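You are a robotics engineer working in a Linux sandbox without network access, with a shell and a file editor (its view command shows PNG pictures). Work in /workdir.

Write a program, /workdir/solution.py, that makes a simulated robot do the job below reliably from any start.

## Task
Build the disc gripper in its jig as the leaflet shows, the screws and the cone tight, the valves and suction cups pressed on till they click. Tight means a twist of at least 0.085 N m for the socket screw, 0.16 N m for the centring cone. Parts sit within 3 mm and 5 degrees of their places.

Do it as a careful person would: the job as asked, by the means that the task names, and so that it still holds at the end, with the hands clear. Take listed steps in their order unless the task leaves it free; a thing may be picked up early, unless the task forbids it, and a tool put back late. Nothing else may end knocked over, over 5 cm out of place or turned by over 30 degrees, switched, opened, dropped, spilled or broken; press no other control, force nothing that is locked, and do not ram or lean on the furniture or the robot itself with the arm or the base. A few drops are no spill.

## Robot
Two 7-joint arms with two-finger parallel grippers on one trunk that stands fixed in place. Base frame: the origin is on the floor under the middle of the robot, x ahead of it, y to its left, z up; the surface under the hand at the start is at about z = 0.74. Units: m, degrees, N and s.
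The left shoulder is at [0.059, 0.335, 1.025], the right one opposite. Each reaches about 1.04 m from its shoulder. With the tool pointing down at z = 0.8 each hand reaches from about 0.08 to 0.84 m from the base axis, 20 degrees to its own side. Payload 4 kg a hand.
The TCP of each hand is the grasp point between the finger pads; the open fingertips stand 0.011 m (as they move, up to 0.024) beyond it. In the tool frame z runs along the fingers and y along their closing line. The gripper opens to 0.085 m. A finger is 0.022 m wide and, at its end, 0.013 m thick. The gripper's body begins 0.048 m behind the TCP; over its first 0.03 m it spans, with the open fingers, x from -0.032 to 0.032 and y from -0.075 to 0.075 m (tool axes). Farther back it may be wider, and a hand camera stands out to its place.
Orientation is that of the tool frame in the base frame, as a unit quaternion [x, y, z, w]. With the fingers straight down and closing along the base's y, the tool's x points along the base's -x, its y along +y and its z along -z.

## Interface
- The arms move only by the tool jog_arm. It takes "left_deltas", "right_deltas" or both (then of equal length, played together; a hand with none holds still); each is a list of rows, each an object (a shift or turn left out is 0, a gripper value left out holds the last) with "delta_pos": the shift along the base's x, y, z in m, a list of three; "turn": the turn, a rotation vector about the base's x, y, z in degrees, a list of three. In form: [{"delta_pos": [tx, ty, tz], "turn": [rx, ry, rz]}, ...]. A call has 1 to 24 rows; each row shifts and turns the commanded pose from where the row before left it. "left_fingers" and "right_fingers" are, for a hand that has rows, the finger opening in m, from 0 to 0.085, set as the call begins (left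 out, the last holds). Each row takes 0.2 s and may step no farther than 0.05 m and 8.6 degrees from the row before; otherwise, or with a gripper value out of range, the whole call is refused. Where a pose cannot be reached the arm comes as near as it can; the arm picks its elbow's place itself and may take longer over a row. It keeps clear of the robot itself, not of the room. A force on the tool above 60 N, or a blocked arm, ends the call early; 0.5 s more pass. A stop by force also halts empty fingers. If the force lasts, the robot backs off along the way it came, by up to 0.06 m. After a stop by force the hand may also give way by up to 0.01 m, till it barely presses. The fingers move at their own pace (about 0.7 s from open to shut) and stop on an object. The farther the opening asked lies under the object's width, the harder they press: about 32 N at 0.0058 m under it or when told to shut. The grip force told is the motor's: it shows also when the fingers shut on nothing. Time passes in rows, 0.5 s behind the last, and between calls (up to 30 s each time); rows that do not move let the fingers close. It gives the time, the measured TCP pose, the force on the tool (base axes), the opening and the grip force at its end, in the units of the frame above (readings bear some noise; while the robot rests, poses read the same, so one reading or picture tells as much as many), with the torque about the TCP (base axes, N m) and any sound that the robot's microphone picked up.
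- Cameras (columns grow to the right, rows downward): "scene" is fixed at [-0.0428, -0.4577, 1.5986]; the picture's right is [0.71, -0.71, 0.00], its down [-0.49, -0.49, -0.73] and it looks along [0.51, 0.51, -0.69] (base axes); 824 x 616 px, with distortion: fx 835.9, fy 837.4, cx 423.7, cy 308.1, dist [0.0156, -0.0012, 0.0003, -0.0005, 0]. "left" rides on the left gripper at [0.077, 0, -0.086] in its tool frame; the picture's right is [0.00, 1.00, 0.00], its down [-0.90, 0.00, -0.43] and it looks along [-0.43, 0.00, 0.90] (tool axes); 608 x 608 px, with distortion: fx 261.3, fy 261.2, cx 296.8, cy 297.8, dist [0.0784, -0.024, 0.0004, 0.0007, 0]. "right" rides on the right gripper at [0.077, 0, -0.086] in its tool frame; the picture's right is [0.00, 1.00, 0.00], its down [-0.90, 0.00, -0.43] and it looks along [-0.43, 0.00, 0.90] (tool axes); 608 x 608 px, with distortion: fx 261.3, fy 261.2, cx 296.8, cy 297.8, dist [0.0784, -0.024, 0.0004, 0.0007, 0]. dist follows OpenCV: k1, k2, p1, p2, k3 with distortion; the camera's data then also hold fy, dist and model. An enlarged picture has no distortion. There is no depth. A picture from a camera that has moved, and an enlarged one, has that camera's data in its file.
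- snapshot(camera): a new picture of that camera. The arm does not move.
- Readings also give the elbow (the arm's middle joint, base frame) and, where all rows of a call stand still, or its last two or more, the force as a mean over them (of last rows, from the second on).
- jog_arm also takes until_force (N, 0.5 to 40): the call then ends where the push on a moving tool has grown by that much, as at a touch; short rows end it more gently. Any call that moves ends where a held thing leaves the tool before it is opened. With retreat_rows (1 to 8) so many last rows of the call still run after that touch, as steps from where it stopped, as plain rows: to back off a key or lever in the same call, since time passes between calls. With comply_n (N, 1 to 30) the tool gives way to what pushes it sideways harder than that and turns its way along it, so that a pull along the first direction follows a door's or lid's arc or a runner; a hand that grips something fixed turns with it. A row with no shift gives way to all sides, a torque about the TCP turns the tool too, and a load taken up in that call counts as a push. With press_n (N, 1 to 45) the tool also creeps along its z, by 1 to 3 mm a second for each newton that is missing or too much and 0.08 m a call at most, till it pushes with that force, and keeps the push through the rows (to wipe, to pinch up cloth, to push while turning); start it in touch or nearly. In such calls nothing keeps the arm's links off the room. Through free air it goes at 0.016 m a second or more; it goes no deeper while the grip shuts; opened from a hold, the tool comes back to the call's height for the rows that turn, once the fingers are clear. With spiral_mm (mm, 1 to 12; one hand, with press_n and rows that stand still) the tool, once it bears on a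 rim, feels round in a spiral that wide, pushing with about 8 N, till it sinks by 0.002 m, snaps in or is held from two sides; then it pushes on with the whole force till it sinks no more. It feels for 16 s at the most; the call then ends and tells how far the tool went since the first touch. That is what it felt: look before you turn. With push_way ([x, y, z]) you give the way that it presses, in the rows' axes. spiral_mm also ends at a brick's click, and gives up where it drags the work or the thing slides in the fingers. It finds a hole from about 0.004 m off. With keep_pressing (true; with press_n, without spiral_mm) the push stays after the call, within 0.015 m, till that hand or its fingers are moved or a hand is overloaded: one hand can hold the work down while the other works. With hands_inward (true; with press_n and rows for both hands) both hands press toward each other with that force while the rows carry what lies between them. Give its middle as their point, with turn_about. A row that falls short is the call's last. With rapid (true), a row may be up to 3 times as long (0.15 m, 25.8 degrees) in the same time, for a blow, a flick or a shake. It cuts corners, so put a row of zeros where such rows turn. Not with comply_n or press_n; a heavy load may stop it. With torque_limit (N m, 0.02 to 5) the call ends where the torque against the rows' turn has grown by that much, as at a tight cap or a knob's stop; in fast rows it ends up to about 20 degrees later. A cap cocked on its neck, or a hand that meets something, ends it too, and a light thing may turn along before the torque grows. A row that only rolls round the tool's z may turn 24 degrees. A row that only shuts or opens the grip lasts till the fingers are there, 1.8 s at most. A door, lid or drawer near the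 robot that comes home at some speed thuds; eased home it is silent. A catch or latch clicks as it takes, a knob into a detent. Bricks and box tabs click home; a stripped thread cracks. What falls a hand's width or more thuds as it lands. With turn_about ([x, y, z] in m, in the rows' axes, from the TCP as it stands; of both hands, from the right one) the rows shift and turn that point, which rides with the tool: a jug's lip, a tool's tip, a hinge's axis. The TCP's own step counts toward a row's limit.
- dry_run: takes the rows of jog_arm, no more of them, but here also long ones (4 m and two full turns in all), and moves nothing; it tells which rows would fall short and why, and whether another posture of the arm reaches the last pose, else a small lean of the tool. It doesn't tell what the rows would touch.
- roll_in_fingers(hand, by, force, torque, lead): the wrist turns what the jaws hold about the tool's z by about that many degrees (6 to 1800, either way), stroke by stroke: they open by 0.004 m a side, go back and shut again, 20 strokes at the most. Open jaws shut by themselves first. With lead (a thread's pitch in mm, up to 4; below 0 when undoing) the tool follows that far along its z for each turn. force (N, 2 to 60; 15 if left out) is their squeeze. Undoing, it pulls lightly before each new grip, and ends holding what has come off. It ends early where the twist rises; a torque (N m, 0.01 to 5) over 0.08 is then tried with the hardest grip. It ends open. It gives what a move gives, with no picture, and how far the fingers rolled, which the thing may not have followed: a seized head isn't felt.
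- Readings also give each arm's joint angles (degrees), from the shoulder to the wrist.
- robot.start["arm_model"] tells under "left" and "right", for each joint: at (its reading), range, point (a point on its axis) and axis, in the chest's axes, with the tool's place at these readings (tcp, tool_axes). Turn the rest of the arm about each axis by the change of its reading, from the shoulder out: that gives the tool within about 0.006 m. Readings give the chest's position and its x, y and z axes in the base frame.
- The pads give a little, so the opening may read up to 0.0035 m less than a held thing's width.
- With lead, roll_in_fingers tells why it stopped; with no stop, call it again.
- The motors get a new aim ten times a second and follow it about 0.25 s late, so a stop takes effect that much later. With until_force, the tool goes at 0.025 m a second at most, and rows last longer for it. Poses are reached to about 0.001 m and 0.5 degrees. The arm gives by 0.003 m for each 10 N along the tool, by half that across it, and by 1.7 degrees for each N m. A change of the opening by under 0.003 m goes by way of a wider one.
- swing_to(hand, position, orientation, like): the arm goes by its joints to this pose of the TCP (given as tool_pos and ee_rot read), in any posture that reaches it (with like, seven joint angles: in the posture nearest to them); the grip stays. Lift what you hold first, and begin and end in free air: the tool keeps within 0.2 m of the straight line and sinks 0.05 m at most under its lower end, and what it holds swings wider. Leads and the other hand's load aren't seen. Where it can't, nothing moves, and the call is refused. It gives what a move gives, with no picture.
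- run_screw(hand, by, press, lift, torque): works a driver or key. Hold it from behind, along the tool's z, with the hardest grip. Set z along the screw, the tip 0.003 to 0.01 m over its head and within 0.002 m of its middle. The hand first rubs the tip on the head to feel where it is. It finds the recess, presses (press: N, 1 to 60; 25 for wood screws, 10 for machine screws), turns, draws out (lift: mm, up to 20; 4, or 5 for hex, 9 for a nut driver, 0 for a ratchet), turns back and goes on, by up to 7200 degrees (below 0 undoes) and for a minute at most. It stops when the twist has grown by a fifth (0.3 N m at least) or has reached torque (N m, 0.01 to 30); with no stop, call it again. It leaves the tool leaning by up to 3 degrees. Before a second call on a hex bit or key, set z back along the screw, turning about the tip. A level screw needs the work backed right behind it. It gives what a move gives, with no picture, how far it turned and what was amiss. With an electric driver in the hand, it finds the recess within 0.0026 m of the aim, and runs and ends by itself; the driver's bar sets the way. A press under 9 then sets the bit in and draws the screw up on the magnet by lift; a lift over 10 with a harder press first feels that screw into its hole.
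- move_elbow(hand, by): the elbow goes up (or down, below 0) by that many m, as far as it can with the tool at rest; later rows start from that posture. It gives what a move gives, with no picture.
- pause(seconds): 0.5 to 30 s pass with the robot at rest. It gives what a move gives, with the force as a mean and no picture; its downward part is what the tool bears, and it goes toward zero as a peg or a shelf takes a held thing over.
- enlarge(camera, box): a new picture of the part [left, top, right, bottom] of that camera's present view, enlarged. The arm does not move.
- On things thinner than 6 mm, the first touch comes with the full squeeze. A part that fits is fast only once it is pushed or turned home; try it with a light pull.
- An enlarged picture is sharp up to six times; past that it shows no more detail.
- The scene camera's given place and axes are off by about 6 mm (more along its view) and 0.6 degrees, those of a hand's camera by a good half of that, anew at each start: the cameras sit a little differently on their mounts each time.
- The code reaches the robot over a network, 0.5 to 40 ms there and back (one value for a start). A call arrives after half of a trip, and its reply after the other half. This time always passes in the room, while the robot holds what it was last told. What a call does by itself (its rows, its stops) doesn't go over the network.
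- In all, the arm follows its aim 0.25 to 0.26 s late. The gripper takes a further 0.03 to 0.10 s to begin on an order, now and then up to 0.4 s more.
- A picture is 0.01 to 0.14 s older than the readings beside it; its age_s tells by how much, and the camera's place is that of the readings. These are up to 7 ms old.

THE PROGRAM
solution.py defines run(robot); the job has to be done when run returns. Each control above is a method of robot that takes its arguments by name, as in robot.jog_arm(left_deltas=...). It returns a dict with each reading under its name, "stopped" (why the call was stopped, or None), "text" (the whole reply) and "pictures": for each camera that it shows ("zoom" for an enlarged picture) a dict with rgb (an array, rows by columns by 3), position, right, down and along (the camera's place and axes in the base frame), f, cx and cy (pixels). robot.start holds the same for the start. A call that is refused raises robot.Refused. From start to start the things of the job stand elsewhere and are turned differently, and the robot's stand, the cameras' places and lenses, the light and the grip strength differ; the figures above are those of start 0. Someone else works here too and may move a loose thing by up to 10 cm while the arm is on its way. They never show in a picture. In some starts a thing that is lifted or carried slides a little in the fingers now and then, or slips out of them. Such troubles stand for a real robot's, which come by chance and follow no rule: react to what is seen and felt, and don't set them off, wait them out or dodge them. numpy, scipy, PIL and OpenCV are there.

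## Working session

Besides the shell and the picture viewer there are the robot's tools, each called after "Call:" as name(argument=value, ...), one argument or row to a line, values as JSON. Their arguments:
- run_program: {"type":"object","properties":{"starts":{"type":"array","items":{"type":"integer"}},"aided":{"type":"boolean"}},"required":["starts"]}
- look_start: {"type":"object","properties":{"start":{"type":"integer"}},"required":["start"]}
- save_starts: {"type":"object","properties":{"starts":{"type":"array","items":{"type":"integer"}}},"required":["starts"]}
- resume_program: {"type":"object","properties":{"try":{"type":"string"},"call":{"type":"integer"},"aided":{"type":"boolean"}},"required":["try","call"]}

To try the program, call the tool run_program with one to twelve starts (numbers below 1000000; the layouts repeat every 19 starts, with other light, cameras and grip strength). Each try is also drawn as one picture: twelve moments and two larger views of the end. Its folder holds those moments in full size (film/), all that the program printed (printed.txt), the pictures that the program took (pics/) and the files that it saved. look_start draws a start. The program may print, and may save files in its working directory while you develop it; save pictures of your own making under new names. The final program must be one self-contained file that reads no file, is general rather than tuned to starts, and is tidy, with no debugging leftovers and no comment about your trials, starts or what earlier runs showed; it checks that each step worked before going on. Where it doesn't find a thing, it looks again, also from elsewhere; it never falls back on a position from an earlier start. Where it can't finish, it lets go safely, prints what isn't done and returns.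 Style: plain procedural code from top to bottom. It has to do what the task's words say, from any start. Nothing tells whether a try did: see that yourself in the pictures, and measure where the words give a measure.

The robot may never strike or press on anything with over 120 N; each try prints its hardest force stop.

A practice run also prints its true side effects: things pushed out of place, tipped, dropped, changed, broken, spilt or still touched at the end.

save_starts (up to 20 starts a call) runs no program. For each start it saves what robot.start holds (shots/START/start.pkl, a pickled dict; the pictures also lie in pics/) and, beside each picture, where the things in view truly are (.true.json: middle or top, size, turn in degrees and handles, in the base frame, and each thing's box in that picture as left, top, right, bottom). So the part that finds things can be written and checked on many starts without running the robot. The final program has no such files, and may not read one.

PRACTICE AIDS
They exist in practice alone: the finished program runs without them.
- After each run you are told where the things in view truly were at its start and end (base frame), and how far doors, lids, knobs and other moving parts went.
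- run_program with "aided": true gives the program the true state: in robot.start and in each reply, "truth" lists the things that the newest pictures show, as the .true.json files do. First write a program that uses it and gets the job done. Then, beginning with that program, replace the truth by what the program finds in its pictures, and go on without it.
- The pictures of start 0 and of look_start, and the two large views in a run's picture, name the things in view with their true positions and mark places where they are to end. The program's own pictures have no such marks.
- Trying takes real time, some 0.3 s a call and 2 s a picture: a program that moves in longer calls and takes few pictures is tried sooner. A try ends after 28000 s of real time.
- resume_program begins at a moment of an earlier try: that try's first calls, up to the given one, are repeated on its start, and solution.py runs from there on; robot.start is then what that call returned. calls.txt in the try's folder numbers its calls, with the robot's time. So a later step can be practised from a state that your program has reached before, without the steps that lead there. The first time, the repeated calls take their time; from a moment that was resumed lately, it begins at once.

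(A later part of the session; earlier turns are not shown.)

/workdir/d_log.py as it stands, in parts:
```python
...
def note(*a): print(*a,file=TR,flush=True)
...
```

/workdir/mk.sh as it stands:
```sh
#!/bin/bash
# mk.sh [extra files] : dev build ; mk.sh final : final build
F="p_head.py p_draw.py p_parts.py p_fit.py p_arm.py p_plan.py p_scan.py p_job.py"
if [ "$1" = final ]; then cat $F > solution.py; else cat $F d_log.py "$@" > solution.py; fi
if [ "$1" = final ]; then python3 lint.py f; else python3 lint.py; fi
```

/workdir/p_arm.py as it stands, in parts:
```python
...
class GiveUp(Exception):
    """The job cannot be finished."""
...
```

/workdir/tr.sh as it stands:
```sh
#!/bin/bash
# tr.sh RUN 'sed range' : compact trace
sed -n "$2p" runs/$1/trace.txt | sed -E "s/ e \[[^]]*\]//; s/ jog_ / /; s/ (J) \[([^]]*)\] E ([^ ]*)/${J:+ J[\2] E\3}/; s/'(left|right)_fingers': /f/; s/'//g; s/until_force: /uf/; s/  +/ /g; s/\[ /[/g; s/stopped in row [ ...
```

```bash
cd /workdir; cat d_truth.py; cat x_stick.py | head -40; python3 pf.py 040 039; sed -n 1,165p p_plan.py
```

```text
NAMES={'wrist block':'block','cross plate':'plate','coil spring':'spring','socket screw':'screw','centring cone':'cone','red air valve':'valve','suction cup':'cup'}
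def survey_truth(job):
    T=job.robot.start['truth']
    job.things=[new_thing(NAMES[t['name']],upright([*t['centre'][:2],t['foot_top_z'][0]],t['yaw'])) for t in T if t['name'] in NAMES]
    s1=max([t.pose[:3,3] for t in job.things if t.kind.name=='screw'],key=lambda p:p[1]); J=np.array([s1[0]-.12,s1[1]+.19,TABLE]); K=np.array([s1[0],s1[1]-.1045,TABLE])
    for t in job.things: t.pose[2,3]=round(t.pose[2,3],3)
    job.things+=[new_thing('jig',upright(J),True),new_thing('rack',upright(K)),new_thing('key',upright(K+[-.003,0,.025]))]
    job.leaflet=np.array([J+[.233+(y+.284)*.087+.3*z,y,z] for y in np.arange(-.29,-.06,.01) for z in np.arange(0,.25,.015)])
def named(job,name): return [t for t in job.things if t.kind.name==name]
def begin(robot):
    job=SimpleNamespace(robot=robot,reply=robot.start,hands=[new_hand(robot.start,s) for s in('left','right')]); survey_truth(job)
    for h in job.hands:
        move(job,h,parked(h),fingers=.03); note(calibrate(job,h),mm6(difference(h.mount,CAMERA_MOUNT)))
    return job


@wrapped
def _draw_out(inner,job,hand,play):
    if play==7:
        turn_key(job,hand,1.5,rest=0); move(job,hand,shifted(hand.pose,UP*0.01),step=0.003,rest=3)
        f=job.reply[hand.side+"_force"][2]; note('  STICKTEST',f)
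        if f>-2.7: return
        move(job,hand,shifted(hand.pose,-UP*0.01),step=0.002,rest=0); play=5.5
    return inner(job,hand,play)
040_start100 cup - gx -1.5 sw 0.1 D [-0.0, -0.0, -4.0] | 12:-0.7 (4.5,11) | 12:-1.1 (3.8,12) | 18:-1.8 (3.5,17) | 24:-5.4 (4.7,24)*
040_start101 valve S gx -3.3 sw 0.3 D [6.4, 1.9, 3.0] | 12:-0.3 (2.2,12) | 12:-0.5 (1.2,11) | 18:-0.8 (2.6,17) | 24:-1.0 (3.3,25) | 30:-3.2 (4.2,29)
040_start101 cup - gx -0.0 sw -0.1 D [0.1, 0.0, -3.9] | 12:-2.3 (2.8,12) | 12:-2.2 (2.0,11) | 18:-2.3 (2.5,16) | 24:-5.1 (4.7,24)*
040_start103 cup - gx 0.9 sw 0.3 D [0.0, 0.0, -3.9] | 12:-2.5 (4.4,13) | 12:-2.7 (3.4,12) | 18:-3.3 (1.4,18) | 24:-6.3 (3.2,24)*
040_start104 cup - gx -3.9 sw 0.2 D [0.0, -0.0, -3.8] | 12:-1.5 (5.0,12) | 12:-2.4 (4.1,12) | 18:-3.5 (1.7,18) | 24:-7.8 (1.5,24)*
040_start94 cup - gx 0.0 sw -0.1 D [-0.0, 0.0, 0.1] | 12:-6.4 (3.5,12) | 12:-6.8 (4.1,12) | 18:-7.5 (3.7,17) | 24:-10.4 (4.8,24)*
040_start95 cup - gx -0.7 sw 0.0 D [0.0, -0.0, -4.0] | 12:-1.2 (5.7,11) | 12:-0.5 (4.3,11) | 18:-3.2 (1.1,18) | 24:-5.1 (2.0,24)*
040_start95 cup - gx -0.5 sw 0.4 D [-0.0, 0.0, 0.2] | 12:-5.4 (5.3,11) | 12:-5.9 (4.4,12) | 18:-7.2 (2.4,17) | 24:-9.1 (3.2,24)*
040_start96 cup - gx 2.8 sw -0.1 D [-0.1, -0.1, -4.0] | 12:-6.1 (2.5,12) | 12:-6.3 (4.0,12) | 18:-6.8 (4.2,18) | 24:-9.3 (4.4,23)*
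040_start98 valve - gx -0.2 sw 0.4 D [-0.0, 0.0, -0.6] | 12:-2.7 (1.8,12) | 12:-2.8 (2.9,11) | 18:-3.1 (1.2,18) | 24:-3.8 (2.5,24)*
039_start81 cup - gx -3.8 sw -0.1 D [-0.0, 0.0, 0.6] | 12:-5.5 (2.9,12) | 20:-5.7 (5.6,20) | 30:-9.9 (7.4,28)*
039_start83 valve S gx -1.8 sw -0.1 D [-2.6, 1.8, 0.4] | 12:-1.4 (4.9,12) | 20:-2.8 (6.6,19) | 30:-6.6 (11.7,30)*
039_start83 cup S gx 1.4 sw -0.1 D [3.9, 2.2, -8.9] | 12:-0.4 (3.2,11) | 20:-2.5 (1.4,18) | 30:-5.9 (6.8,30) | 40:-26.2 (2.8,31)
039_start83 cup S gx 1.4 sw 0.0 D [-4.6, -5.0, -2.7] | 12:-2.6 (3.5,13) | 20:-3.6 (5.4,21) | 30:-10.0 (8.7,24) | 40:-39.0 (4.5,22)*
039_start84 cup - gx -8.1 sw -0.5 D [-0.0, -0.0, -4.0] | 12:-2.5 (4.5,12) | 20:-3.5 (5.7,20) | 30:-4.6 (8.7,30) | 40:-14.9 (9.8,38)*
039_start85 valve S gx 1.5 sw 0.2 D [1.6, 0.9, -1.9] | 12:-2.4 (2.5,11) | 20:-3.6 (4.5,19)*
039_start85 cup - gx -2.1 sw 0.5 D [0.0, -0.0, 2.2] | 12:-12.0 (1.4,4) | 20:-14.8 (6.1,19)*
039_start86 valve - gx 0.2 sw -0.5 D [-0.0, 0.0, -2.4] | 12:-1.3 (0.3,13) | 20:-3.1 (1.8,19) | 30:-4.1 (4.8,29)*
039_start86 cup - gx -1.0 sw -0.3 D [-0.0, 0.0, 0.2] | 12:-5.2 (4.5,10) | 20:-6.6 (5.3,19) | 30:-8.4 (6.6,29) | 40:-12.3 (10.2,37)*
039_start86 cup - gx 5.9 sw -0.0 D [0.0, 0.0, -1.7] | 12:-2.5 (2.7,12) | 20:-2.5 (5.0,20) | 30:-4.3 (7.3,28) | 40:-6.9 (10.1,39)*
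039_start87 valve S gx 2.3 sw -0.5 D [-3.3, 4.0, -4.8] | 12:-2.6 (4.4,12) | 20:-3.5 (6.2,20)*
039_start88 valve - gx -1.2 sw 0.7 D [0.0, 0.0, -1.2] | 12:-0.3 (0.8,12) | 20:-0.8 (2.0,19) | 30:-3.5 (3.8,28)*
039_start89 cup - gx 0.3 sw 0.0 D [-0.0, -0.0, -4.0] | 12:-1.7 (5.3,12) | 20:-3.9 (5.6,20) | 30:-6.0 (8.3,29)*
039_start90 cup S gx -1.4 sw 0.4 D [3.3, -3.8, -2.4] | 12:-1.1 (2.5,11) | 20:-1.2 (4.0,20) | 30:-4.8 (6.7,29)*
039_start91 cup - gx 0.3 sw 0.1 D [-0.0, -0.0, -0.1] | 12:-6.0 (2.5,12) | 20:-6.0 (1.7,19) | 30:-11.2 (3.1,28)*
039_start91 cup - gx 0.1 sw -0.1 D [0.0, 0.0, -0.7] | 12:-6.0 (4.1,13) | 20:-6.6 (6.6,20)*
039_start92 valve - gx -1.1 sw 0.3 D [0.0, -0.0, 0.3] | 12:-1.6 (2.4,11) | 20:-1.8 (4.0,19) | 30:-2.9 (6.8,29)*
('cup', 'direct', 12.0, True) 37
('cup', 'direct', 18.0, True) 2
('cup', 'direct', 20.0, True) 2
('cup', 'direct', 24.0, True) 8
('cup', 'direct', 30.0, True) 3
('cup', 'direct', 40.0, True) 3
('cup', 'spiral', 0, True) 24
('cup', 'spiral', 12.0, True) 6
('cup', 'spiral', 18.0, True) 1
('cup', 'spiral', 30.0, True) 1
('cup', 'spiral', 40.0, False) 1
('cup', 'spiral', 40.0, True) 1
('valve', 'direct', 12.0, True) 39
('valve', 'direct', 24.0, True) 1
('valve', 'direct', 30.0, True) 3
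('valve', 'spiral', 0, True) 21
('valve', 'spiral', 12.0, True) 21
('valve', 'spiral', 20.0, True) 2
('valve', 'spiral', 30.0, False) 1
('valve', 'spiral', 30.0, True) 1


# ---------------------------------------------------------------- keeping clear of things

def fingertip(opening):
    """How far the fingertips stand beyond the TCP."""
    return (24 - 13 * (min(opening, 0.085) / 0.085) ** 2.8) * MM


def hand_boxes(opening):
    """The hand as boxes that reach up without end: x from, x to, half the width, lowest z (tool frame)."""
    half = opening / MM / 2
    return MM * np.array([(-11, 11, half + 13, fingertip(opening) / MM), (-11, 11, half + 17, 0),
                          (-20, 20, half + 33, -16), (-20, 20, 77, -34), (-32, 32, 77, -46), (-57, 101, 22, -76),
                          (-38, 38, 77, -76), (-57, 84, 48, -135)])


def hand_shapes(opening):
    """The hand as a drawing, for what it hides from its camera."""
    half, tip = opening / MM / 2, fingertip(opening) / MM
    sides = [(22, half, half + 7, -16, tip), (22, half + 7, half + 18, -40, tip - 7),
             (36, half + 8, half + 36, -45, -14), (40, 0.5 * half + 2, 77, -100, -32)]
    return [prism(oblong(40, 80), -100, -46)] + [
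        prism(oblong(size, outer - inner, (0, side * (inner + outer) / 2)), bottom, top)
        for size, inner, outer, bottom, top in sides for side in (-1, 1)]


def pad_height(pose, opening):
    """The height of the pads' lowest corner."""
    return transform(pose, [(x, 0, fingertip(opening)) for x in (-0.011, 0.011)])[:, 2].min()


def obstacles(job, *left_out):
    left_out = [*left_out, *(hand.part for hand in job.hands)]
    things = [thing for thing in job.things if thing not in left_out]
    return np.vstack([job.wall] + [transform(thing.pose, thing.kind.points) for thing in things])


def apart_from(points, kind, pose):
    """The points, less those of the pin or the hole that a part in this pose sits on."""
    return points[np.linalg.norm(points[:, :2] - pose[:2, 3], axis=1) > min(kind.radius, 0.03) + 0.001]


def surroundings(job, part):
    """What a hand must keep clear of when it takes the part."""
    points = obstacles(job, part)
    points = points[points[:, 2] > part.level + 0.002]
    return apart_from(points, part.kind, part.pose) if part.level > TABLE else points


def clearance(points, pose, opening, part=None, grip=None):
    """The least distance from the hand, and the part in it, to the points."""
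    local = transform(inverse(pose), points[np.abs(points[:, :2] - pose[:2, 3]).max(1) < 0.25])
    boxes = hand_boxes(opening)
    if part is not None:
        x, y, z = transform(grip, part.kind.points).T
        boxes = np.vstack([boxes, (x.min(), x.max(), np.abs(y).max(), z.max())])
    x, y, z = local.T[:, :, None]
    gaps = np.stack([np.maximum(boxes[:, 0] - x, x - boxes[:, 1]), np.abs(y) - boxes[:, 2], z - boxes[:, 3]])
    return (np.linalg.norm(np.maximum(gaps, 0), axis=0) + np.minimum(gaps.max(0), 0)).min(initial=0.05)


def in_sight(points, pose, point):
    """Whether the camera of a hand in this pose has a free view of the point."""
    line = transform(pose, CAMERA_MOUNT[:3, 3]) - point
    along = (points - point) @ unit(line)
    aside = np.linalg.norm(points - point - along[:, None] * unit(line), axis=1)
    return not np.any((along > 0.03) & (along < np.linalg.norm(line)) & (aside < 0.013))


def within_reach(hand, *poses):
    """Whether the arm's joints allow the poses, clear of the trunk and of the other arm."""
    def allowed(pose):
        wrist = wrist_of(pose)
        return ((0.27 if lean_of(pose) > 150 else 0.33) < stretch(hand, pose) < ARM_LENGTH
                and lean_of(pose) > 121 and pose[2, 0] > -0.66
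                and abs(wrist_roll(hand, pose)) < 152 and wrist_bend(hand, pose) < 106
                and wrist[0] > 0.2 and np.hypot(wrist[0] - 0.2, wrist[1] + 0.4 * hand.sign) > 0.25
                and all((np.abs(difference(pose, other)) > [0.03] * 3 + [20] * 3).any() for other in hand.missed))

    return all(allowed(pose) for pose in poses)


def backed_off(pose, distance=HOVER):
    """The pose drawn back from its work: straight up, or along the fingers if they lean far."""
    return shifted(pose, distance * (UP if lean_of(pose) > 150 else -pose[:3, 2]))


def drawn_in(hand, pose, x_limit):
    """The pose, brought toward the shoulder till it is within reach and no farther ahead than x_limit."""
    inward = unit((hand.shoulder - pose[:3, 3]) * [1, 1, 0]) * 0.005
    for _ in range(60):
        if stretch(hand, pose) > ARM_LENGTH or pose[0, 3] > x_limit:
            pose = shifted(pose, inward)
    return pose


def route(job, hand, target, opening):
    """Corners of a low path to the target that passes over all that stands on the bench."""
    points = obstacles(job)
    carried = transform(hand.grip, hand.part.kind.points) if hand.part else np.zeros((1, 3))
    lowest = TABLE + 0.06 + max(fingertip(0), *(-(carried @ pose[2, :3]).min() for pose in (hand.pose, target)))
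    best = (-np.inf, None)
    for height in lowest + np.arange(0, 0.2, 0.012):
        for x_limit in (np.inf, job.wall[:, 0].min(initial=9) - 0.13):
            ends = [at_height(pose, max(height, pose[2, 3])) for pose in (hand.pose, target)]
            corners = [drawn_in(hand, ends[0], np.inf), drawn_in(hand, ends[0], x_limit),
                       drawn_in(hand, ends[1], x_limit), drawn_in(hand, ends[1], np.inf)]
            room = np.inf
            for start, end in zip(corners, corners[1:]):
                count = int(np.linalg.norm(end[:3, 3] - start[:3, 3]) / 0.02
                            + abs(tool_yaw(hand, end) - tool_yaw(hand, start)) / 12) + 2
                for pose in poses_between(hand, start, end, np.linspace(0, 1, count)):
                    room = min(room, clearance(points, pose, opening, hand.part, hand.grip))
            if room > best[0] + 0.002:
                best = (room, corners + [target])
            if best[0] > 0.012:
                return best[1]
    return best[1]


def has_strayed(job, hand):
    """Whether shoulder or wrist have gone through their straight poses, and so work near the ends of their travel."""
    joints = job.reply[hand.side + "_joint angles"]
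    return joints[1] < -15 or abs(joints[2]) > 80 or joints[5] < 0 and lean_of(hand.pose) > 150


def restore_posture(job, hand):
    """Brings the arm back to its usual posture, in free air."""
    clear, high = (at_height(hand.pose, max(hand.pose[2, 3], z)) for z in (0.92, 1.02))
    move(job, hand, drawn_in(hand, clear, np.inf), drawn_in(hand, high, 0.45))
    usual = [-5, 20, -30, 95, 10, 70, 120] if hand.side == "left" else [-30, 25, -55, 95, 22, 72, 150]
    for x, y, z, yaw in ((0.45, 0.3, 1.05, 30), (0.5, 0.1, 1.1, 160), (0.45, 0.5, 1.15, 100)):
        pose = tool_pose([x, y * hand.sign, z], yaw * hand.sign)
        try:
            return command(job, hand, "swing_to", hand=hand.side, position=pose[:3, 3].tolist(),
                           orientation=Rotation.from_matrix(pose[:3, :3]).as_quat().tolist(), like=usual)
        except Refusal:
            move(job, hand, pose)


def travel(job, hand, target, fingers=None):
    """Takes the hand to the target, after the other hand has made room."""
    for other in job.hands:
        if other is not hand and np.linalg.norm(other.pose[:3, 3] - parked(other)[:3, 3]) > 0.02 \
                and np.abs(parked(hand) - target).max() > 1e-6:
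            travel(job, other, parked(other))
    for attempt in range(2):
        if attempt or hand.part is None and has_strayed(job, hand):
            restore_posture(job, hand)
        opening = hand.opening if fingers is None else max(hand.opening, fingers)
        corners = route(job, hand, target, opening)
        if fingers is not None and clearance(obstacles(job), hand.pose, opening) < 0.005:
            move(job, hand, corners[0], rest=0)
        move(job, hand, *corners, fingers=fingers, step=0.025 if hand.part else 0.04)
        miss = difference(hand.pose, target)
        awkward = not attempt and hand.part is None and target[2, 3] < 0.97 and has_strayed(job, hand)
        if np.linalg.norm(miss[:3]) < 0.006 and np.linalg.norm(miss[3:]) < 1.5 and not awkward:
            return
    hand.missed.append(target)
    raise Trouble(f"the {hand.side} arm does not reach {target[:3, 3].round(3)}")


def parked(hand):
    return tool_pose([0.4, 0.53 * hand.sign, 0.98], 75 * hand.sign)
```

```bash
cd /workdir; sed -n 118,198p p_fit.py; sed -n 200,268p p_scan.py; cat lib.py
```

```text
def search(view, drawing, poses, reach, others=(), level=True):
    """The best match among the poses, each slid by up to reach (level, or square to the view)."""
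    sketch = seen_edges(view, drawing, poses[0], (), 3.0)[0]
    if not len(sketch):
        return poses[0]
    middle = transform(poses[0], sketch.mean(0))
    depth = transform(inverse(view["pose"]), middle)[2]
    per_mm = view["f"] * MM / depth
    shrink = max(1, int(round(per_mm * 0.4)))
    span = int(reach / MM * per_mm / shrink) + 1
    maps = np.pad(edge_maps(view, shrink), ((0, 0), (span, span), (span, span)))
    best = (-np.inf, poses[0], np.zeros(2))
    for pose in poses:
        points, ways = seen_edges(view, drawing, pose, others, min(4.0 * shrink / per_mm, len(sketch) / 100))
        pixels, normals = pixels_and_normals(view, pose, points, ways)
        bins = np.round(np.arctan2(normals[:, 1], normals[:, 0]) / np.pi * 12).astype(int) % 12
        votes = np.zeros((2 * span + 1, 2 * span + 1), np.float32)
        for direction, (u, v) in zip(bins, ((pixels + 0.5) / shrink).astype(int)):
            window = maps[direction, v:v + 2 * span + 1, u:u + 2 * span + 1]
            if window.shape == votes.shape:
                votes += window
        votes /= len(points) + 10
        if votes.max() > best[0]:
            v, u = np.unravel_index(votes.argmax(), votes.shape)
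            best = (votes.max(), pose, np.array([u - span, v - span], float) * shrink)
    _, pose, slide = best
    if level:
        return shifted(pose, ray_to_height(view, project(view, middle) + slide, middle[2]) - middle)
    return shifted(pose, view["pose"][:3, :2] @ slide * depth / view["f"])


def refine(view, drawing, pose, spread, others=(), prior=None):
    """Draws the pose onto the picture's edges. spread is how far its six values may lie from the prior.

    Gives the pose and the share of the expected edges that were found in place.
    """
    if "slopes" not in view:
        view["slopes"] = slopes_of(view["rgb"], 1.2)
    prior = pose if prior is None else prior
    spread = np.asarray(spread, float)
    per_mm = view["f"] * MM / np.linalg.norm(pose[:3, 3] - view["pose"][:3, 3])
    share = 0.0
    for stage, width in enumerate((max(4.0, 0.9 * per_mm), max(3.0, 0.55 * per_mm), 3.0, 2.5, 2.5)):
        if stage in (0, 2):
            points, ways = seen_edges(view, drawing, pose, others, max(0.4, 4.0 / per_mm))
        if len(points) < 12:
            return pose, 0.0
        pixels, normals = pixels_and_normals(view, pose, points, ways)
        offsets = np.arange(-int(2 * width), int(2 * width) + 1) * 0.75
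        line = (pixels[:, None] + normals[:, None] * offsets[:, None]).astype(np.float32)
        across, down = (cv2.remap(s, line[..., 0], line[..., 1], cv2.INTER_LINEAR) for s in view["slopes"])
        nu, nv = normals[:, 0, None, None], normals[:, 1, None, None]
        strength = np.linalg.norm(across * nu + down * nv, axis=2)
        askew = np.linalg.norm(down * nu - across * nv, axis=2)
        inner = strength[:, 1:-1]
        peaks = (inner >= strength[:, :-2]) & (inner > strength[:, 2:]) & (inner > 1.5 * askew[:, 1:-1])
        worth = peaks * inner / (inner + 0.03)
        pick = np.argmax(worth * np.exp(-0.5 * (offsets[1:-1] / width) ** 2), 1)
        rows = np.arange(len(points))
        before, at, after = strength[rows, pick], strength[rows, pick + 1], strength[rows, pick + 2]
        found = offsets[pick + 1] + 0.375 * np.clip((after - before) / (2 * at - before - after + 1e-9), -1, 1)
        worth = worth[rows, pick]
        steps = np.diag([1e-5] * 3 + [0.01] * 3)
        moves = np.stack([((project(view, transform(nudged(pose, s), points)) - pixels) * normals).sum(1) / s.sum()
                          for s in steps], 1) * spread
        start, change = difference(pose, prior) / spread, np.zeros(6)
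        for _ in range(6):
            weights = 0.3 * worth / (1 + ((found - moves @ change) / (0.3 * width)) ** 2) ** 2
            normal = moves.T @ (moves * weights[:, None]) + np.eye(6)
            change = np.linalg.solve(normal, moves.T @ (weights * found) - start)
        pose = nudged(pose, change * spread)
        share = np.mean((worth > 0.2) & (np.abs(found - moves @ change) < max(1.3, 0.2 * per_mm)))
    return pose, share


def refine_from_round(view, drawing, pose, step, spread, others=()):
    """The best of the fits that begin at the pose and a step to each side of it, for things with close edges."""
    starts = [pose @ pose_of([x * step, y * step, 0]) for x, y in product((0, -1, 1), repeat=2)]
    return max((refine(view, drawing, start, spread, others) for start in starts), key=lambda fit: fit[1])


def size_in_view(kind):
    return max(kind.radius * 1.3, kind.height - 0.01) + 0.016


def look_over(job, hand, part):
    """Looks from close by how a part lies."""
    found, area = fit_anyhow(job, view_of(job, hand, middle_of(part), size_in_view(part.kind)), part, [part.level])
    if not area:
        raise lost(job, part, "is not where it was")
    part.pose, part.doubtful = found.pose, found.doubtful


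def measure_grip(job, hand):
    """Looks at the part in the hand and corrects how it sits there. Tells whether it still sits well.

    The picture tells little of a small part's distance, so such a part is taken to have slid along its own axis;
    only a screw that seems but little off is taken to sit aside instead.
    """
    kind, before = hand.part.kind, hand.grip
    view = view_of(job, hand, transform(hand.pose @ hand.grip, [0, 0, kind.height / 2 - 0.002]),
                   np.hypot(kind.radius, kind.height / 3) + 0.01)
    view["pose"] = hand.mount
    others = [(hand_shapes(hand.opening - MM), np.eye(4))]
    guesses = [hand.grip @ pose_of(-UP * slide * MM) for slide in range(-2, 18, 2)]
    grip = search(view, kind.drawing, guesses, 0.003, others, level=False)
    grip, share = refine_from_round(view, kind.drawing, grip, 0.0006,
                                    [0.002, 0.002, 0.002, 1, 2, 3 if kind.repeat else 0.01], others)
    if kind.radius < 0.015:
        middle, expected = (transform(pose, [0, 0, kind.height / 2]) for pose in (grip, before))
        sight, axis = middle - hand.mount[:3, 3], before[:3, 2]
        aside, slid = (shifted(grip, sight * ((expected - middle) @ normal) / (sight @ normal))
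                       for normal in (axis, np.cross(axis, [0, 1, 0])))
        grip = aside if kind.name == "screw" and (before - slid)[:3, 3] @ axis < 0.004 else slid
    if share >= kind.match:
        hand.grip = grip
    return share >= kind.match and np.linalg.norm(grip[:3, 3] - before[:3, 3]) < 0.006


def see_handle(job, hand):
    """Finds how the key hangs in the fingers, from the outline of its yellow handle. Tells whether it was seen."""
    view = view_of(job, hand, transform(hand.pose, [0.002, 0, 0.005]), 0.052)
    view["pose"] = hand.mount
    red, green, blue = np.moveaxis(cv2.GaussianBlur(view["rgb"].astype(np.float32), (0, 0), 1.5), -1, 0)
    ways, side = spokes(1.0, 0, 36).T, np.sign(hand.grip[0, 1])

    def grip_of(x, z, swivel):
        turn = rotation([0, swivel, 0]) @ np.array([[0, side, 0], [side, 0, 0], [0, 0, -1]])
        return pose_of([x * MM, 0, z * MM], turn) @ pose_of(-UP * KEY_LENGTH)

    def misfit(values, outline):
        drawn = project(view, transform(grip_of(*values), HANDLE["hull"] * MM))
        return np.r_[(drawn @ ways).max(0) - outline, values / [2, 30, 10]]

    for vivid in (0.125, 0.15, 0.18):
        yellow = (green - blue > vivid * (red + green + blue + 30)) & (green > 0.6 * red) & (green < red)
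        labels, _ = ndimage.label(ndimage.binary_opening(yellow, iterations=3))
        pixels = np.argwhere((labels > 0) & (np.bincount(labels.ravel())[labels] > 2500))[:, ::-1]
        if len(pixels):
            fit = least_squares(misfit, np.zeros(3), loss="soft_l1", args=[(pixels @ ways).max(0)])
            if np.median(np.abs(fit.fun)) < 2.5:
                hand.grip = grip_of(*fit.x)
                return True
    return False


# ---------------------------------------------------------------- finding the things on the bench

CELL = 2.5 * MM
BENCH = np.stack(np.broadcast_arrays(np.arange(0.2, 1.0, CELL)[:, None], np.arange(-0.75, 0.75, CELL), TABLE), -1)
import pickle,sys,time,glob
from PIL import Image
for f in "p_head.py p_draw.py p_parts.py p_fit.py p_arm.py p_plan.py p_scan.py p_job.py".split(): exec(open(f).read())
exec(open('dv.py').read().split("exec(open(f).read())\n")[1])
def vw(e): return dict(e['view'],rgb=cv2.imdecode(e['jpg'],1))
def job_at(L,i):
    e=L[i]; g=[x for x in L if x['tag']=='ground'][0]
    hs=[SimpleNamespace(side=s,sign=n,shoulder=np.array([.06,.33*n,1.025]),mount=CAMERA_MOUNT,pose=p,opening=o,part=None,grip=None,width=0,missed=[]) for (s,n),(p,o) in zip((('left',1),('right',-1)),e['hands'])]
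    j=SimpleNamespace(things=[Thing(KINDS[n],p,mounted=m) for n,p,m in e['things']],hands=hs,wall=g['wall'],ground=np.unpackbits(g['ground']).reshape(BENCH.shape[:2])>0,mishaps=0,duds=[],dice=np.random.default_rng(0))
    return j
```

```bash
cd /workdir; cat > x_tilt.py <<'E'


def tilt_now(job,tag=''):
    if 'truth' not in job.robot.start: return
    T=job.robot.snapshot(camera='scene')['truth']
    note('  TRUTH',tag,[(t['name'].split()[-1],*np.round(np.array(t['centre'])*1e3,1).tolist()) for t in T if t['centre'][2]>.785 and t['name'].split()[-1] in('block','plate','spring','cup')])
@wrapped
def _command(inner,job,hand,control,moves=True,/,**a):
    r=inner(job,hand,control,moves,**a)
    if 'press_n' in a and hand.part and hand.part.kind.name=='cup': tilt_now(job,'press')
    return r
@wrapped
def _let_go(inner,job,hand,pose):
    r=inner(job,hand,pose)
    if r.kind.name=='cup': tilt_now(job,'after')
    return r
@wrapped
def _insist(inner,job,step,*a):
    def limited(job,*a):
        if step is set_in and a[0]=='cup' and job.mishaps>2: raise GiveUp('test over')
        return step(job,*a)
    return inner(job,limited,*a)
E
./mk.sh x_tilt.py | tail -2; cat shots/*/pics/000_scene.true.json 2>/dev/null | head -c 600
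```

```text
build ok
{"time_s": 0.0, "things": [{"name": "wrist block", "centre": [0.47, 0.121, 0.765], "size": [0.056, 0.056, 0.05], "yaw": -127.0, "tilt": 0, "foot_top_z": [0.74, 0.79], "box": [373, 341, 415, 385]}, {"name": "cross plate", "centre": [0.603, 0.336, 0.759], "size": [0.127, 0.127, 0.039], "yaw": -65.0, "tilt": 0, "foot_top_z": [0.74, 0.779], "box": [312, 213, 413, 292]}, {"name": "coil spring", "centre": [0.561, -0.187, 0.751], "size": [0.014, 0.014, 0.022], "yaw": -10.0, "tilt": 0, "foot_top_z": [0.74, 0.762], "box": [613, 453, 627, 471]}, {"name": "coil spring", "centre": [0.35, -0.256, 0.751], "
```

```bash
cd /workdir; sed -i "s/\*np.round(np.array(t\['centre'\])\*1e3,1).tolist())/*np.round(np.array(t['centre'])*1e3).astype(int).tolist(),t['tilt'])/; s/in('block','plate','spring','cup')/in('block','plate')/" x_tilt.py; ./mk.sh x_tilt.py | tail -1; tail -22 solution.py | head -6
```

```text
build ok


def tilt_now(job,tag=''):
    if 'truth' not in job.robot.start: return
    T=job.robot.snapshot(camera='scene')['truth']
    note('  TRUTH',tag,[(t['name'].split()[-1],*np.round(np.array(t['centre'])*1e3).astype(int).tolist(),t['tilt']) for t in T if t['centre'][2]>.785 and t['name'].split()[-1] in('block','plate')])
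```

Call:
run_program(
  starts=[112],
  aided=true,
)

```text
start 112: the program ran to its end; ended at 1781 s after 664 calls; force stops 0; side effects: none; picture: runs/042_start112/film.png
truly, at the start (base frame, m): wrist block middle [0.392, 0.156, 0.765], turned -16.0 degrees; cross plate middle [0.535, 0.246, 0.759], turned -173.0 degrees; coil spring middle [0.402, 0.063, 0.751], turned -14.0 degrees; coil spring middle [0.469, -0.281, 0.751], turned 125.0 degrees; coil spring middle [0.471, -0.125, 0.751], turned 175.0 degrees; coil spring middle [0.585, -0.116, 0.751], turned 178.0 degrees; socket screw middle [0.638, -0.17, 0.775], turned -90.0 degrees; socket screw middle [0.638, -0.21, 0.775], turned -90.0 degrees; centring cone middle [0.481, 0.432, 0.764], turned 179.0 degrees; red air valve middle [0.636, 0.39, 0.752], turned -124.0 degrees; red air valve middle [0.563, 0.096, 0.752], turned 44.0 degrees; red air valve middle [0.612, 0.0, 0.752], turned -135.0 degrees; red air valve middle [0.642, 0.151, 0.752], turned 22.0 degrees; suction cup middle [0.5, 0.122, 0.751], turned -11.0 degrees; suction cup middle [0.418, -0.257, 0.751], turned 171.0 degrees; suction cup middle [0.467, -0.08, 0.751], turned 152.0 degrees
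truly, at the end (base frame, m): wrist block middle [0.518, 0.02, 0.79], turned -91.0 degrees; cross plate middle [0.518, 0.02, 0.822], turned 179.0 degrees; coil spring middle [0.571, 0.071, 0.821], turned 37.0 degrees; coil spring middle [0.465, -0.031, 0.821], turned 154.0 degrees; coil spring middle [0.569, -0.033, 0.821], turned -152.0 degrees; coil spring middle [0.467, 0.074, 0.821], turned -155.0 degrees; socket screw middle [0.518, 0.039, 0.805], turned -108.0 degrees; socket screw middle [0.518, 0.001, 0.805], turned -121.0 degrees; centring cone middle [0.518, 0.02, 0.835], turned 178.0 degrees; red air valve middle [0.487, 0.053, 0.823], turned -4.0 degrees; red air valve middle [0.55, 0.051, 0.823], turned 29.0 degrees; red air valve middle [0.549, -0.012, 0.823], turned -153.0 degrees; red air valve middle [0.485, -0.011, 0.823], turned 19.0 degrees; suction cup middle [0.569, -0.033, 0.844], turned 20.0 degrees; suction cup middle [0.571, 0.071, 0.844], turned 171.0 degrees; suction cup middle [0.467, 0.074, 0.844], turned -179.0 degrees
Trying again, as the key finds no recess.
Trying again, as the key needs a fresh grip.
Trying again, as the key has shifted in the fingers.
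Trying again, as the key has shifted in the fingers.
```

```bash
cd /workdir; n=$(grep -n "CHECKPOINT cup" runs/042_start112/trace.txt | cut -d: -f1); W=230 ./tr.sh 042_start112 "$n,\$" | grep -v "^#.*jog_$" | grep -e TRUTH -e press_n -e depth -e "measure plate" -e "grip" -e uf
```

```text
#582 1584.8 r {uf6} [512.8 -229.9 769. ] y-135 F [-0.8, -0.3, 0.4] o 0.0383 0.1 
#583 1587.3 r {uf3} [512.8 -229.9 764.3] y-135 F [-0.1, -1.0, 1.1] o 0.0383 0.1 [TOUCH]
 grip cup 159 [0. 0.1 -1.9 -0.3 0.1 -0. ] [-1. 0.1 28.5] 0.93 
 measure plate 160 [1.4 -0.1 0.6 -0. 0.1 -0.9] [518.4 19.4 803.3] 0.86 
 measure plate 161 [0.2 0.4 -0.4 -0.1 0.1 0. ] [518.5 19.8 802.8] 0.91 
#593 1613.3 r {uf4} [466.2 -32.3 861.2] y-135 F [0.6, -0.4, 1.2] o 0.0243 41.5 [TOUCH]
 depth [0. 0. 1.2 0. 0. 0. ]
#594 1616.5 r {press_n: 12} [465.9 -32.3 858.8] y-135 F [-5.6, -4.4, 11.9] o 0.0243 41.7 [heard: snap]
 TRUTH press [(block, 517, 20, 791, 2), (plate, 516, 19, 823, 2)]
 depth [-0.3 -0. -1.2 0.2 -0. -0.3]
 TRUTH after [(block, 518, 20, 790, 0), (plate, 518, 21, 822, 0)]
#602 1635.7 l {uf6} [419. -256.8 768.9] y225 F [-0.9, 0.3, -0.1] o 0.0384 0.2 
#603 1638.5 l {uf3} [419. -256.9 763. ] y225 F [-0.2, -0.5, 0.7] o 0.0384 0.2 [TOUCH]
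 grip cup 163 [-0. 0.5 -2.5 -1.6 -0. -0. ] [-0.8 0.5 27.6] 0.94 
 measure plate 164 [-0.3 0.5 1.2 -0. 0.1 0.2] [518.3 20.4 804. ] 0.83 
 measure plate 165 [-0.1 0.3 -0.3 0. 0. -0. ] [518.1 20.7 803.7] 0.7 
#613 1667.7 l {uf4} [570.6 72.9 862.6] y225 F [0.8, 1.3, 3.1] o 0.0247 41.5 [TOUCH]
#614 1669.9 l {press_n: 8, spiral_mm: 4} [571.8 74. 859. ] y225 F [0.6, 0.4, 2.4] o 0.0247 41.6 [went: [0.0006, 0.0, -0.0011], heard: snap, it sank and bears again, or is held from two sides; ]
 TRUTH press [(block, 518, 20, 790, 1), (plate, 519, 21, 822, 1)]
 depth [1.1 1. -1. 0.1 0. 0.1]
 depth [1.1 1. -1. 0.1 0. 0.1]
 TRUTH after [(block, 518, 20, 790, 0), (plate, 518, 20, 822, 0)]
#620 1684.3 l {uf6} [498.8 125.6 770.1] y105 F [0.0, 0.6, 0.0] o 0.0378 0.1 
#621 1686.5 l {uf3} [498.7 125.7 764.8] y105 F [0.5, 0.2, 0.7] o 0.0378 0.3 [TOUCH]
 grip cup 167 [-0.1 0.3 0.4 -0.9 -0. 0. ] [-4. 0.2 31.2] 0.79 
 measure plate 168 [-0.7 0. -0.1 0. 0. 0.1] [517.4 20.7 803.6] 0.86 
 measure plate 169 [0.9 0.3 0.6 -0. -0. -0.1] [517.4 20.7 803.6] 0.65 UNSEEN
#630 1713.5 l {uf4} [567.7 -29.5 860.2] y135 F [1.0, -0.4, 3.8] o 0.0246 41.7 
 depth [0. 0. -4. -0. -0. -0.]
#631 1716.7 l {press_n: 12} [571.3 -33.7 857. ] y135 F [1.9, -4.0, 10.8] o 0.0246 41.8 [heard: snap]
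 TRUTH press [(block, 519, 19, 792, 5), (plate, 521, 18, 824, 5)]
 depth [3.6 -4.1 -7.2 -0.5 -0.6 0.1]
 TRUTH after [(block, 518, 20, 790, 0), (plate, 518, 21, 822, 0)]
#638 1733.7 r {uf6} [468.2 -86.3 769.2] y-75 F [0.4, 0.0, -0.5] o 0.0374 0.0 
#639 1736.0 r {uf3} [468.3 -86.3 764.3] y-75 F [0.5, 0.6, 1.3] o 0.0374 0.6 [TOUCH]
 grip cup 171 [-1.1 -0. 2.2 0.1 -0.4 -0. ] [-7.5 -0. 30.9] 0.82 
 measure plate 172 [0.4 -0.5 -0.4 -0. 0. -0.6] [517.8 20.2 803.2] 0.89 
 measure plate 173 [1.1 0.2 0.2 0. 0. -0.2] [518.9 20.4 803.4] 0.7 
#649 1764.2 r {uf4} [471.4 69.3 861.2] y-46 F [-0.8, 0.7, 2.6] o 0.0244 41.3 
 depth [0. 0.1 -3.9 -0. -0.1 -0.1]
#650 1767.3 r {press_n: 12} [469.3 72.3 859. ] y-46 F [-4.7, 0.3, 12.0] o 0.0239 41.8 [heard: snap]
 TRUTH press [(block, 517, 21, 791, 3), (plate, 516, 23, 823, 3)]
 depth [-2.1 3. -6.1 0.1 -0.1 -0.1]
 TRUTH after [(block, 518, 20, 790, 0), (plate, 518, 20, 822, 0)]
```

```bash
cd /workdir; sed -n 364,490p p_scan.py; sed -n 275,287p p_job.py; cat p_draw.py | sed -n 1,30p; cat dv.py | head -40
```

```text
def in_rack(rack):
    return [Thing(KINDS[name], rack.pose @ home, TABLE + RACK_TOP, racked=True) for name, home in IN_RACK]


def take_stock(job, hand, closely):
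    """Brings the list of things up to date with a view from above. Gives the middles of patches that it cuts."""
    view = enlarged(job, hand, (159, 13, 435, 289))
    bench = bench_map(view)
    mat, tints = tints_of(bench["rgb"], CELL, bench["shown"])
    known = {tint: np.zeros_like(mat) for tint in tints}

    def account_for(thing):
        shadow = grown(shadow_of(thing.kind, thing.pose, bench), 0.004)
        own = {"red", "orange"} if thing.kind.tint in ("red", "orange") else {thing.kind.tint}
        for tint in own | {"grey", "black"}:
            known[tint] |= shadow

    for thing in list(job.things):
        shadow = shadow_of(thing.kind, thing.pose, bench)
        if is_loose(thing) and (shadow & mat & ~tints["black"]).sum() > 0.7 * shadow.sum():
            job.things.remove(thing)
        else:
            account_for(thing)
    rim = grown(~bench["shown"], CELL)
    on_mat = ~grown(bench["shown"] & ~mat_outline(mat), 0.005)
    blobs = [(blob, tint) for tint, cells in tints.items() for blob in blobs_of(cells & ~known[tint])]
    cut = []
    for blob, tint in sorted(blobs, key=lambda pair: -pair[0].sum()):
        blob &= ~known[tint]
        if blob.sum() < 8 or on_mat[blob].mean() < 0.7 or (mat | known["grey"])[grown(blob, 0.008)].mean() < 0.1:
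            continue
        if (blob & rim).any():
            cut += [BENCH[blob].mean(0)] if closely or tint != "black" else []
            continue
        wanted = missing(job) if closely else KINDS.keys() - {"screw", "key"}
        kinds = [kind for kind in KINDS.values() if kind.tint == tint and kind.name in wanted]
        fits = [inspect_blob(job, hand, kind, blob) if closely and kind.name not in ("jig", "rack")
                else fit_blob(view, bench, kind, blob) for kind in kinds]
        found, margin = max(fits, key=lambda fit: fit[1], default=(None, 0))
        if margin > 0 and sum(np.linalg.norm(middle_of(found) - dud) < 0.015 for dud in job.duds) < 2:
            for thing in [found] + (in_rack(found) if found.kind.name == "rack" else []):
                job.things.append(thing)
                account_for(thing)
            for thing in neighbours(job, found, 0.015) if closely else ():
                look_over(job, hand, thing)
                account_for(thing)
    job.ground |= mat | (known["grey"] & bench["shown"])
    return cut


def lookout(hand, spot):
    """The pose from which the hand's camera looks down on the spot, as steeply as its reach allows."""
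    outward = unit(np.cross(UP, hand.shoulder - spot))
    for lean in range(0, 40, 2):
        pose = pose_of(spot, rotation(outward * lean)) @ tool_pose([-0.07, 0, 0.355], 180 * hand.sign)
        if stretch(hand, pose) < ARM_LENGTH - 0.03:
            break
    return pose


def scan(job, place, closely):
    spot = np.array([np.clip(place[0], 0.38, 0.78), np.clip(place[1], -0.6, 0.6), TABLE])
    hand = job.hands[0 if spot[1] >= 0 else 1]
    travel(job, hand, lookout(hand, spot))
    return take_stock(job, hand, closely)


def places_on_bench(xs, ys):
    """A grid of places, the left hand's first, in the order of a short path."""
    return [(x, y) for row, y in enumerate(ys) for x in xs[::(-1) ** row]]


def look_round(job, places, closely=True):
    """Scans the places, and then what their views cut, till nothing is missing."""
    cut = []
    for place in places:
        if missing(job) or not closely:
            cut += scan(job, place, closely)
    while cut and missing(job):
        place = cut.pop(0)
        if not job.ground[cells_of(place)]:
            scan(job, place, closely)
            cut = [other for other in cut if np.linalg.norm(other - place) > 0.06]


def look_in_places(job, guesses):
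    """Looks whether a missing thing stands in one of the places that were made for it."""
    for thing in guesses:
        if thing.kind.name in missing(job) and not any(np.linalg.norm(other.pose[:3, 3] - thing.pose[:3, 3]) < 0.01
                                                       for other in named(job, thing.kind.name)):
            choice = plan(job, [thing], [thing.pose], LEANS)
            if choice:
                travel(job, choice.hand, backed_off(choice.grasp), open_width(choice.width))
                if measure(job, choice.hand, thing, strict=True):
                    job.things.append(thing)


def look_again(job):
    """Searches for what is missing, first where it was last seen, then all over the bench; each time from elsewhere.

    A part may stay missing as long as a fallen one, which has to be moved anyway, may be lying on it.
    """
    aside = spokes(min(0.025 * job.mishaps, 0.08), 137 * job.mishaps)[0]
    look_round(job, job.last_seen[:2] + aside + np.vstack([(0, 0), spokes(0.16, 0)]))
    look_in_places(job, job.seats + [thing for rack in named(job, "rack") for thing in in_rack(rack)])
    look_round(job, places_on_bench((0.4, 0.56, 0.76), (0.6, 0.37, 0.12, -0.12, -0.37, -0.6)))
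    if missing(job) and job.duds:
        job.duds = []
        look_again(job)
    may_hide = any(is_loose(thing) and not is_standing(thing) for thing in job.things)
    if {"jig", "rack"} & set(missing(job)) or missing(job) and not may_hide:
        raise GiveUp("these are not found: " + ", ".join(missing(job)))


def far_wall(ground):
    """Points on whatever closes off the bench's far side, such as the leaflet, which leans away."""
    closed = ndimage.binary_opening(~ground & (BENCH[..., 0] > 0.55), np.ones((16, 3)))
    starts = np.where(closed, BENCH[..., 0], 2).min(0) + 2 * ~(ground & (BENCH[..., 0] < 0.6)).any(0)
    starts = ndimage.minimum_filter1d(ndimage.median_filter(starts, 41), 13)
    feet = [(x, y) for x, y in zip(starts[::5], BENCH[0, ::5, 1]) if x < 0.87 and abs(y) < 0.6]
    return np.array([(x + 0.3 * z, y, TABLE + z) for x, y in feet for z in np.arange(0, 0.28, 0.015)]).reshape(-1, 3)


def survey(job):
    look_round(job, places_on_bench((0.42, 0.7), (0.5, 0.25, 0.0, -0.25, -0.5)), closely=False)
    look_again(job)
    job.wall = far_wall(job.ground)
        if hand.pose[2, 3] - aim[2, 3] < kind.entry:
            return aim
        move(job, hand, shifted(aim, UP * min(kind.gap, 0.042)), step=0.005, rest=0)


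def lower(job, hand, release):
    """Lowers the held part into its seat, feeling round for the opening if it bears on the rim.

    A spring or a screw is not dragged over the rim, as it would swivel in the fingers.
    """
    kind = hand.part.kind
    if kind.name not in ("spring", "screw"):
        move(job, hand, shifted(release, -UP * 0.004), step=0.002, until_force=4 if kind.radius < 0.02 else 8)

# ---------------------------------------------------------------- drawings of the parts (mm)

def stencil(polygon):
    """A raster of the polygon's inside, for quick tests of what a solid hides."""
    polygon = np.asarray(polygon, float)
    cell = max(0.1, np.ptp(polygon, axis=0).max() / 600)
    low = polygon.min(0) - 3 * cell
    width, height = (np.ptp(polygon, axis=0) / cell).astype(int) + 7
    mask = np.zeros((height, width), np.uint8)
    cv2.fillPoly(mask, [np.round((polygon - low) / cell).astype(np.int32)], 1)
    return cv2.erode(mask, np.ones((5, 5), np.uint8)) > 0, low, cell


def lathe(profile, at=(0, 0), rings=None):
    """A turned solid from (radius, z) points, bottom up; rings lists the points that show as edges."""
    profile = np.array(profile, float)
    section = np.vstack([profile, profile[::-1] * [-1, 1]])
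    return {"profile": profile, "at": np.array(at, float), "stencil": stencil(section),
            "rings": profile if rings is None else profile[list(rings)]}


def prism(corners, bottom, top, edges="top bottom sides"):
    return {"corners": np.array(corners, float), "bottom": bottom, "top": top, "edges": edges,
            "stencil": stencil(corners)}


def oblong(size_x, size_y, at=(0, 0)):
    return np.array([(1, 1), (-1, 1), (-1, -1), (1, -1)]) * [size_x / 2, size_y / 2] + at

import pickle,sys,time,glob
from PIL import Image
for f in ['p_head.py','p_draw.py','p_fit.py']: exec(open(f).read())
np.set_printoptions(precision=2,suppress=True,linewidth=170)
MOUNT0=pose_of([0.0766,0,-0.0866],np.array([[0,1,0],[-.9026,0,-.4305],[-.4305,0,.9026]]).T)
def mkview(e,mount=MOUNT0):
    c=e['cam']; p,R=e['cmd'][e['h']]
    tool=pose_of(p+0.35*(np.array(e['rd'][e['h']+'_tool_pos'])-p),R)
    return dict(rgb=c['rgb'],f=c['f'],centre=np.array([c['cx'],c['cy']]),pose=tool@mount,tool=tool)
def logs(n): return pickle.load(open(f'runs/{n}/log.pkl','rb'))
def overlay(v,items,scale=1,gamma=0.7,others=()):
    im=(255*(v['rgb']/255.)**gamma).astype(np.uint8)
    im=cv2.resize(im,None,fx=scale,fy=scale,interpolation=cv2.INTER_CUBIC)
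    for d,p in items:
        pts,_=seen_edges(v,d,p,others,5/(v['f']*MM/np.linalg.norm(p[:3,3]-v['pose'][:3,3])))
        for u in (project(v,transform(p,pts))+0.5)*scale-0.5: cv2.circle(im,(int(u[0]*16),int(u[1]*16)),10,(255,0,255),-1,cv2.LINE_AA,4)
    return im
def show(ims,cols,out='/tmp/a.png',w=None):
    ims=[cv2.resize(i,(w,w),interpolation=cv2.INTER_AREA) if w else i for i in ims]
    while len(ims)%cols: ims.append(ims[0]*0)
    Image.fromarray(np.vstack([np.hstack(ims[i:i+cols]) for i in range(0,len(ims),cols)])).save(out)
def tri(obs):
    A=np.zeros((3,3));b=np.zeros(3)
    for v,uv in obs:
        d=unit(ray_to_height(v,uv,0)-v['pose'][:3,3]); M=np.eye(3)-np.outer(d,d); A+=M; b+=M@v['pose'][:3,3]
    return np.linalg.solve(A,b)
```

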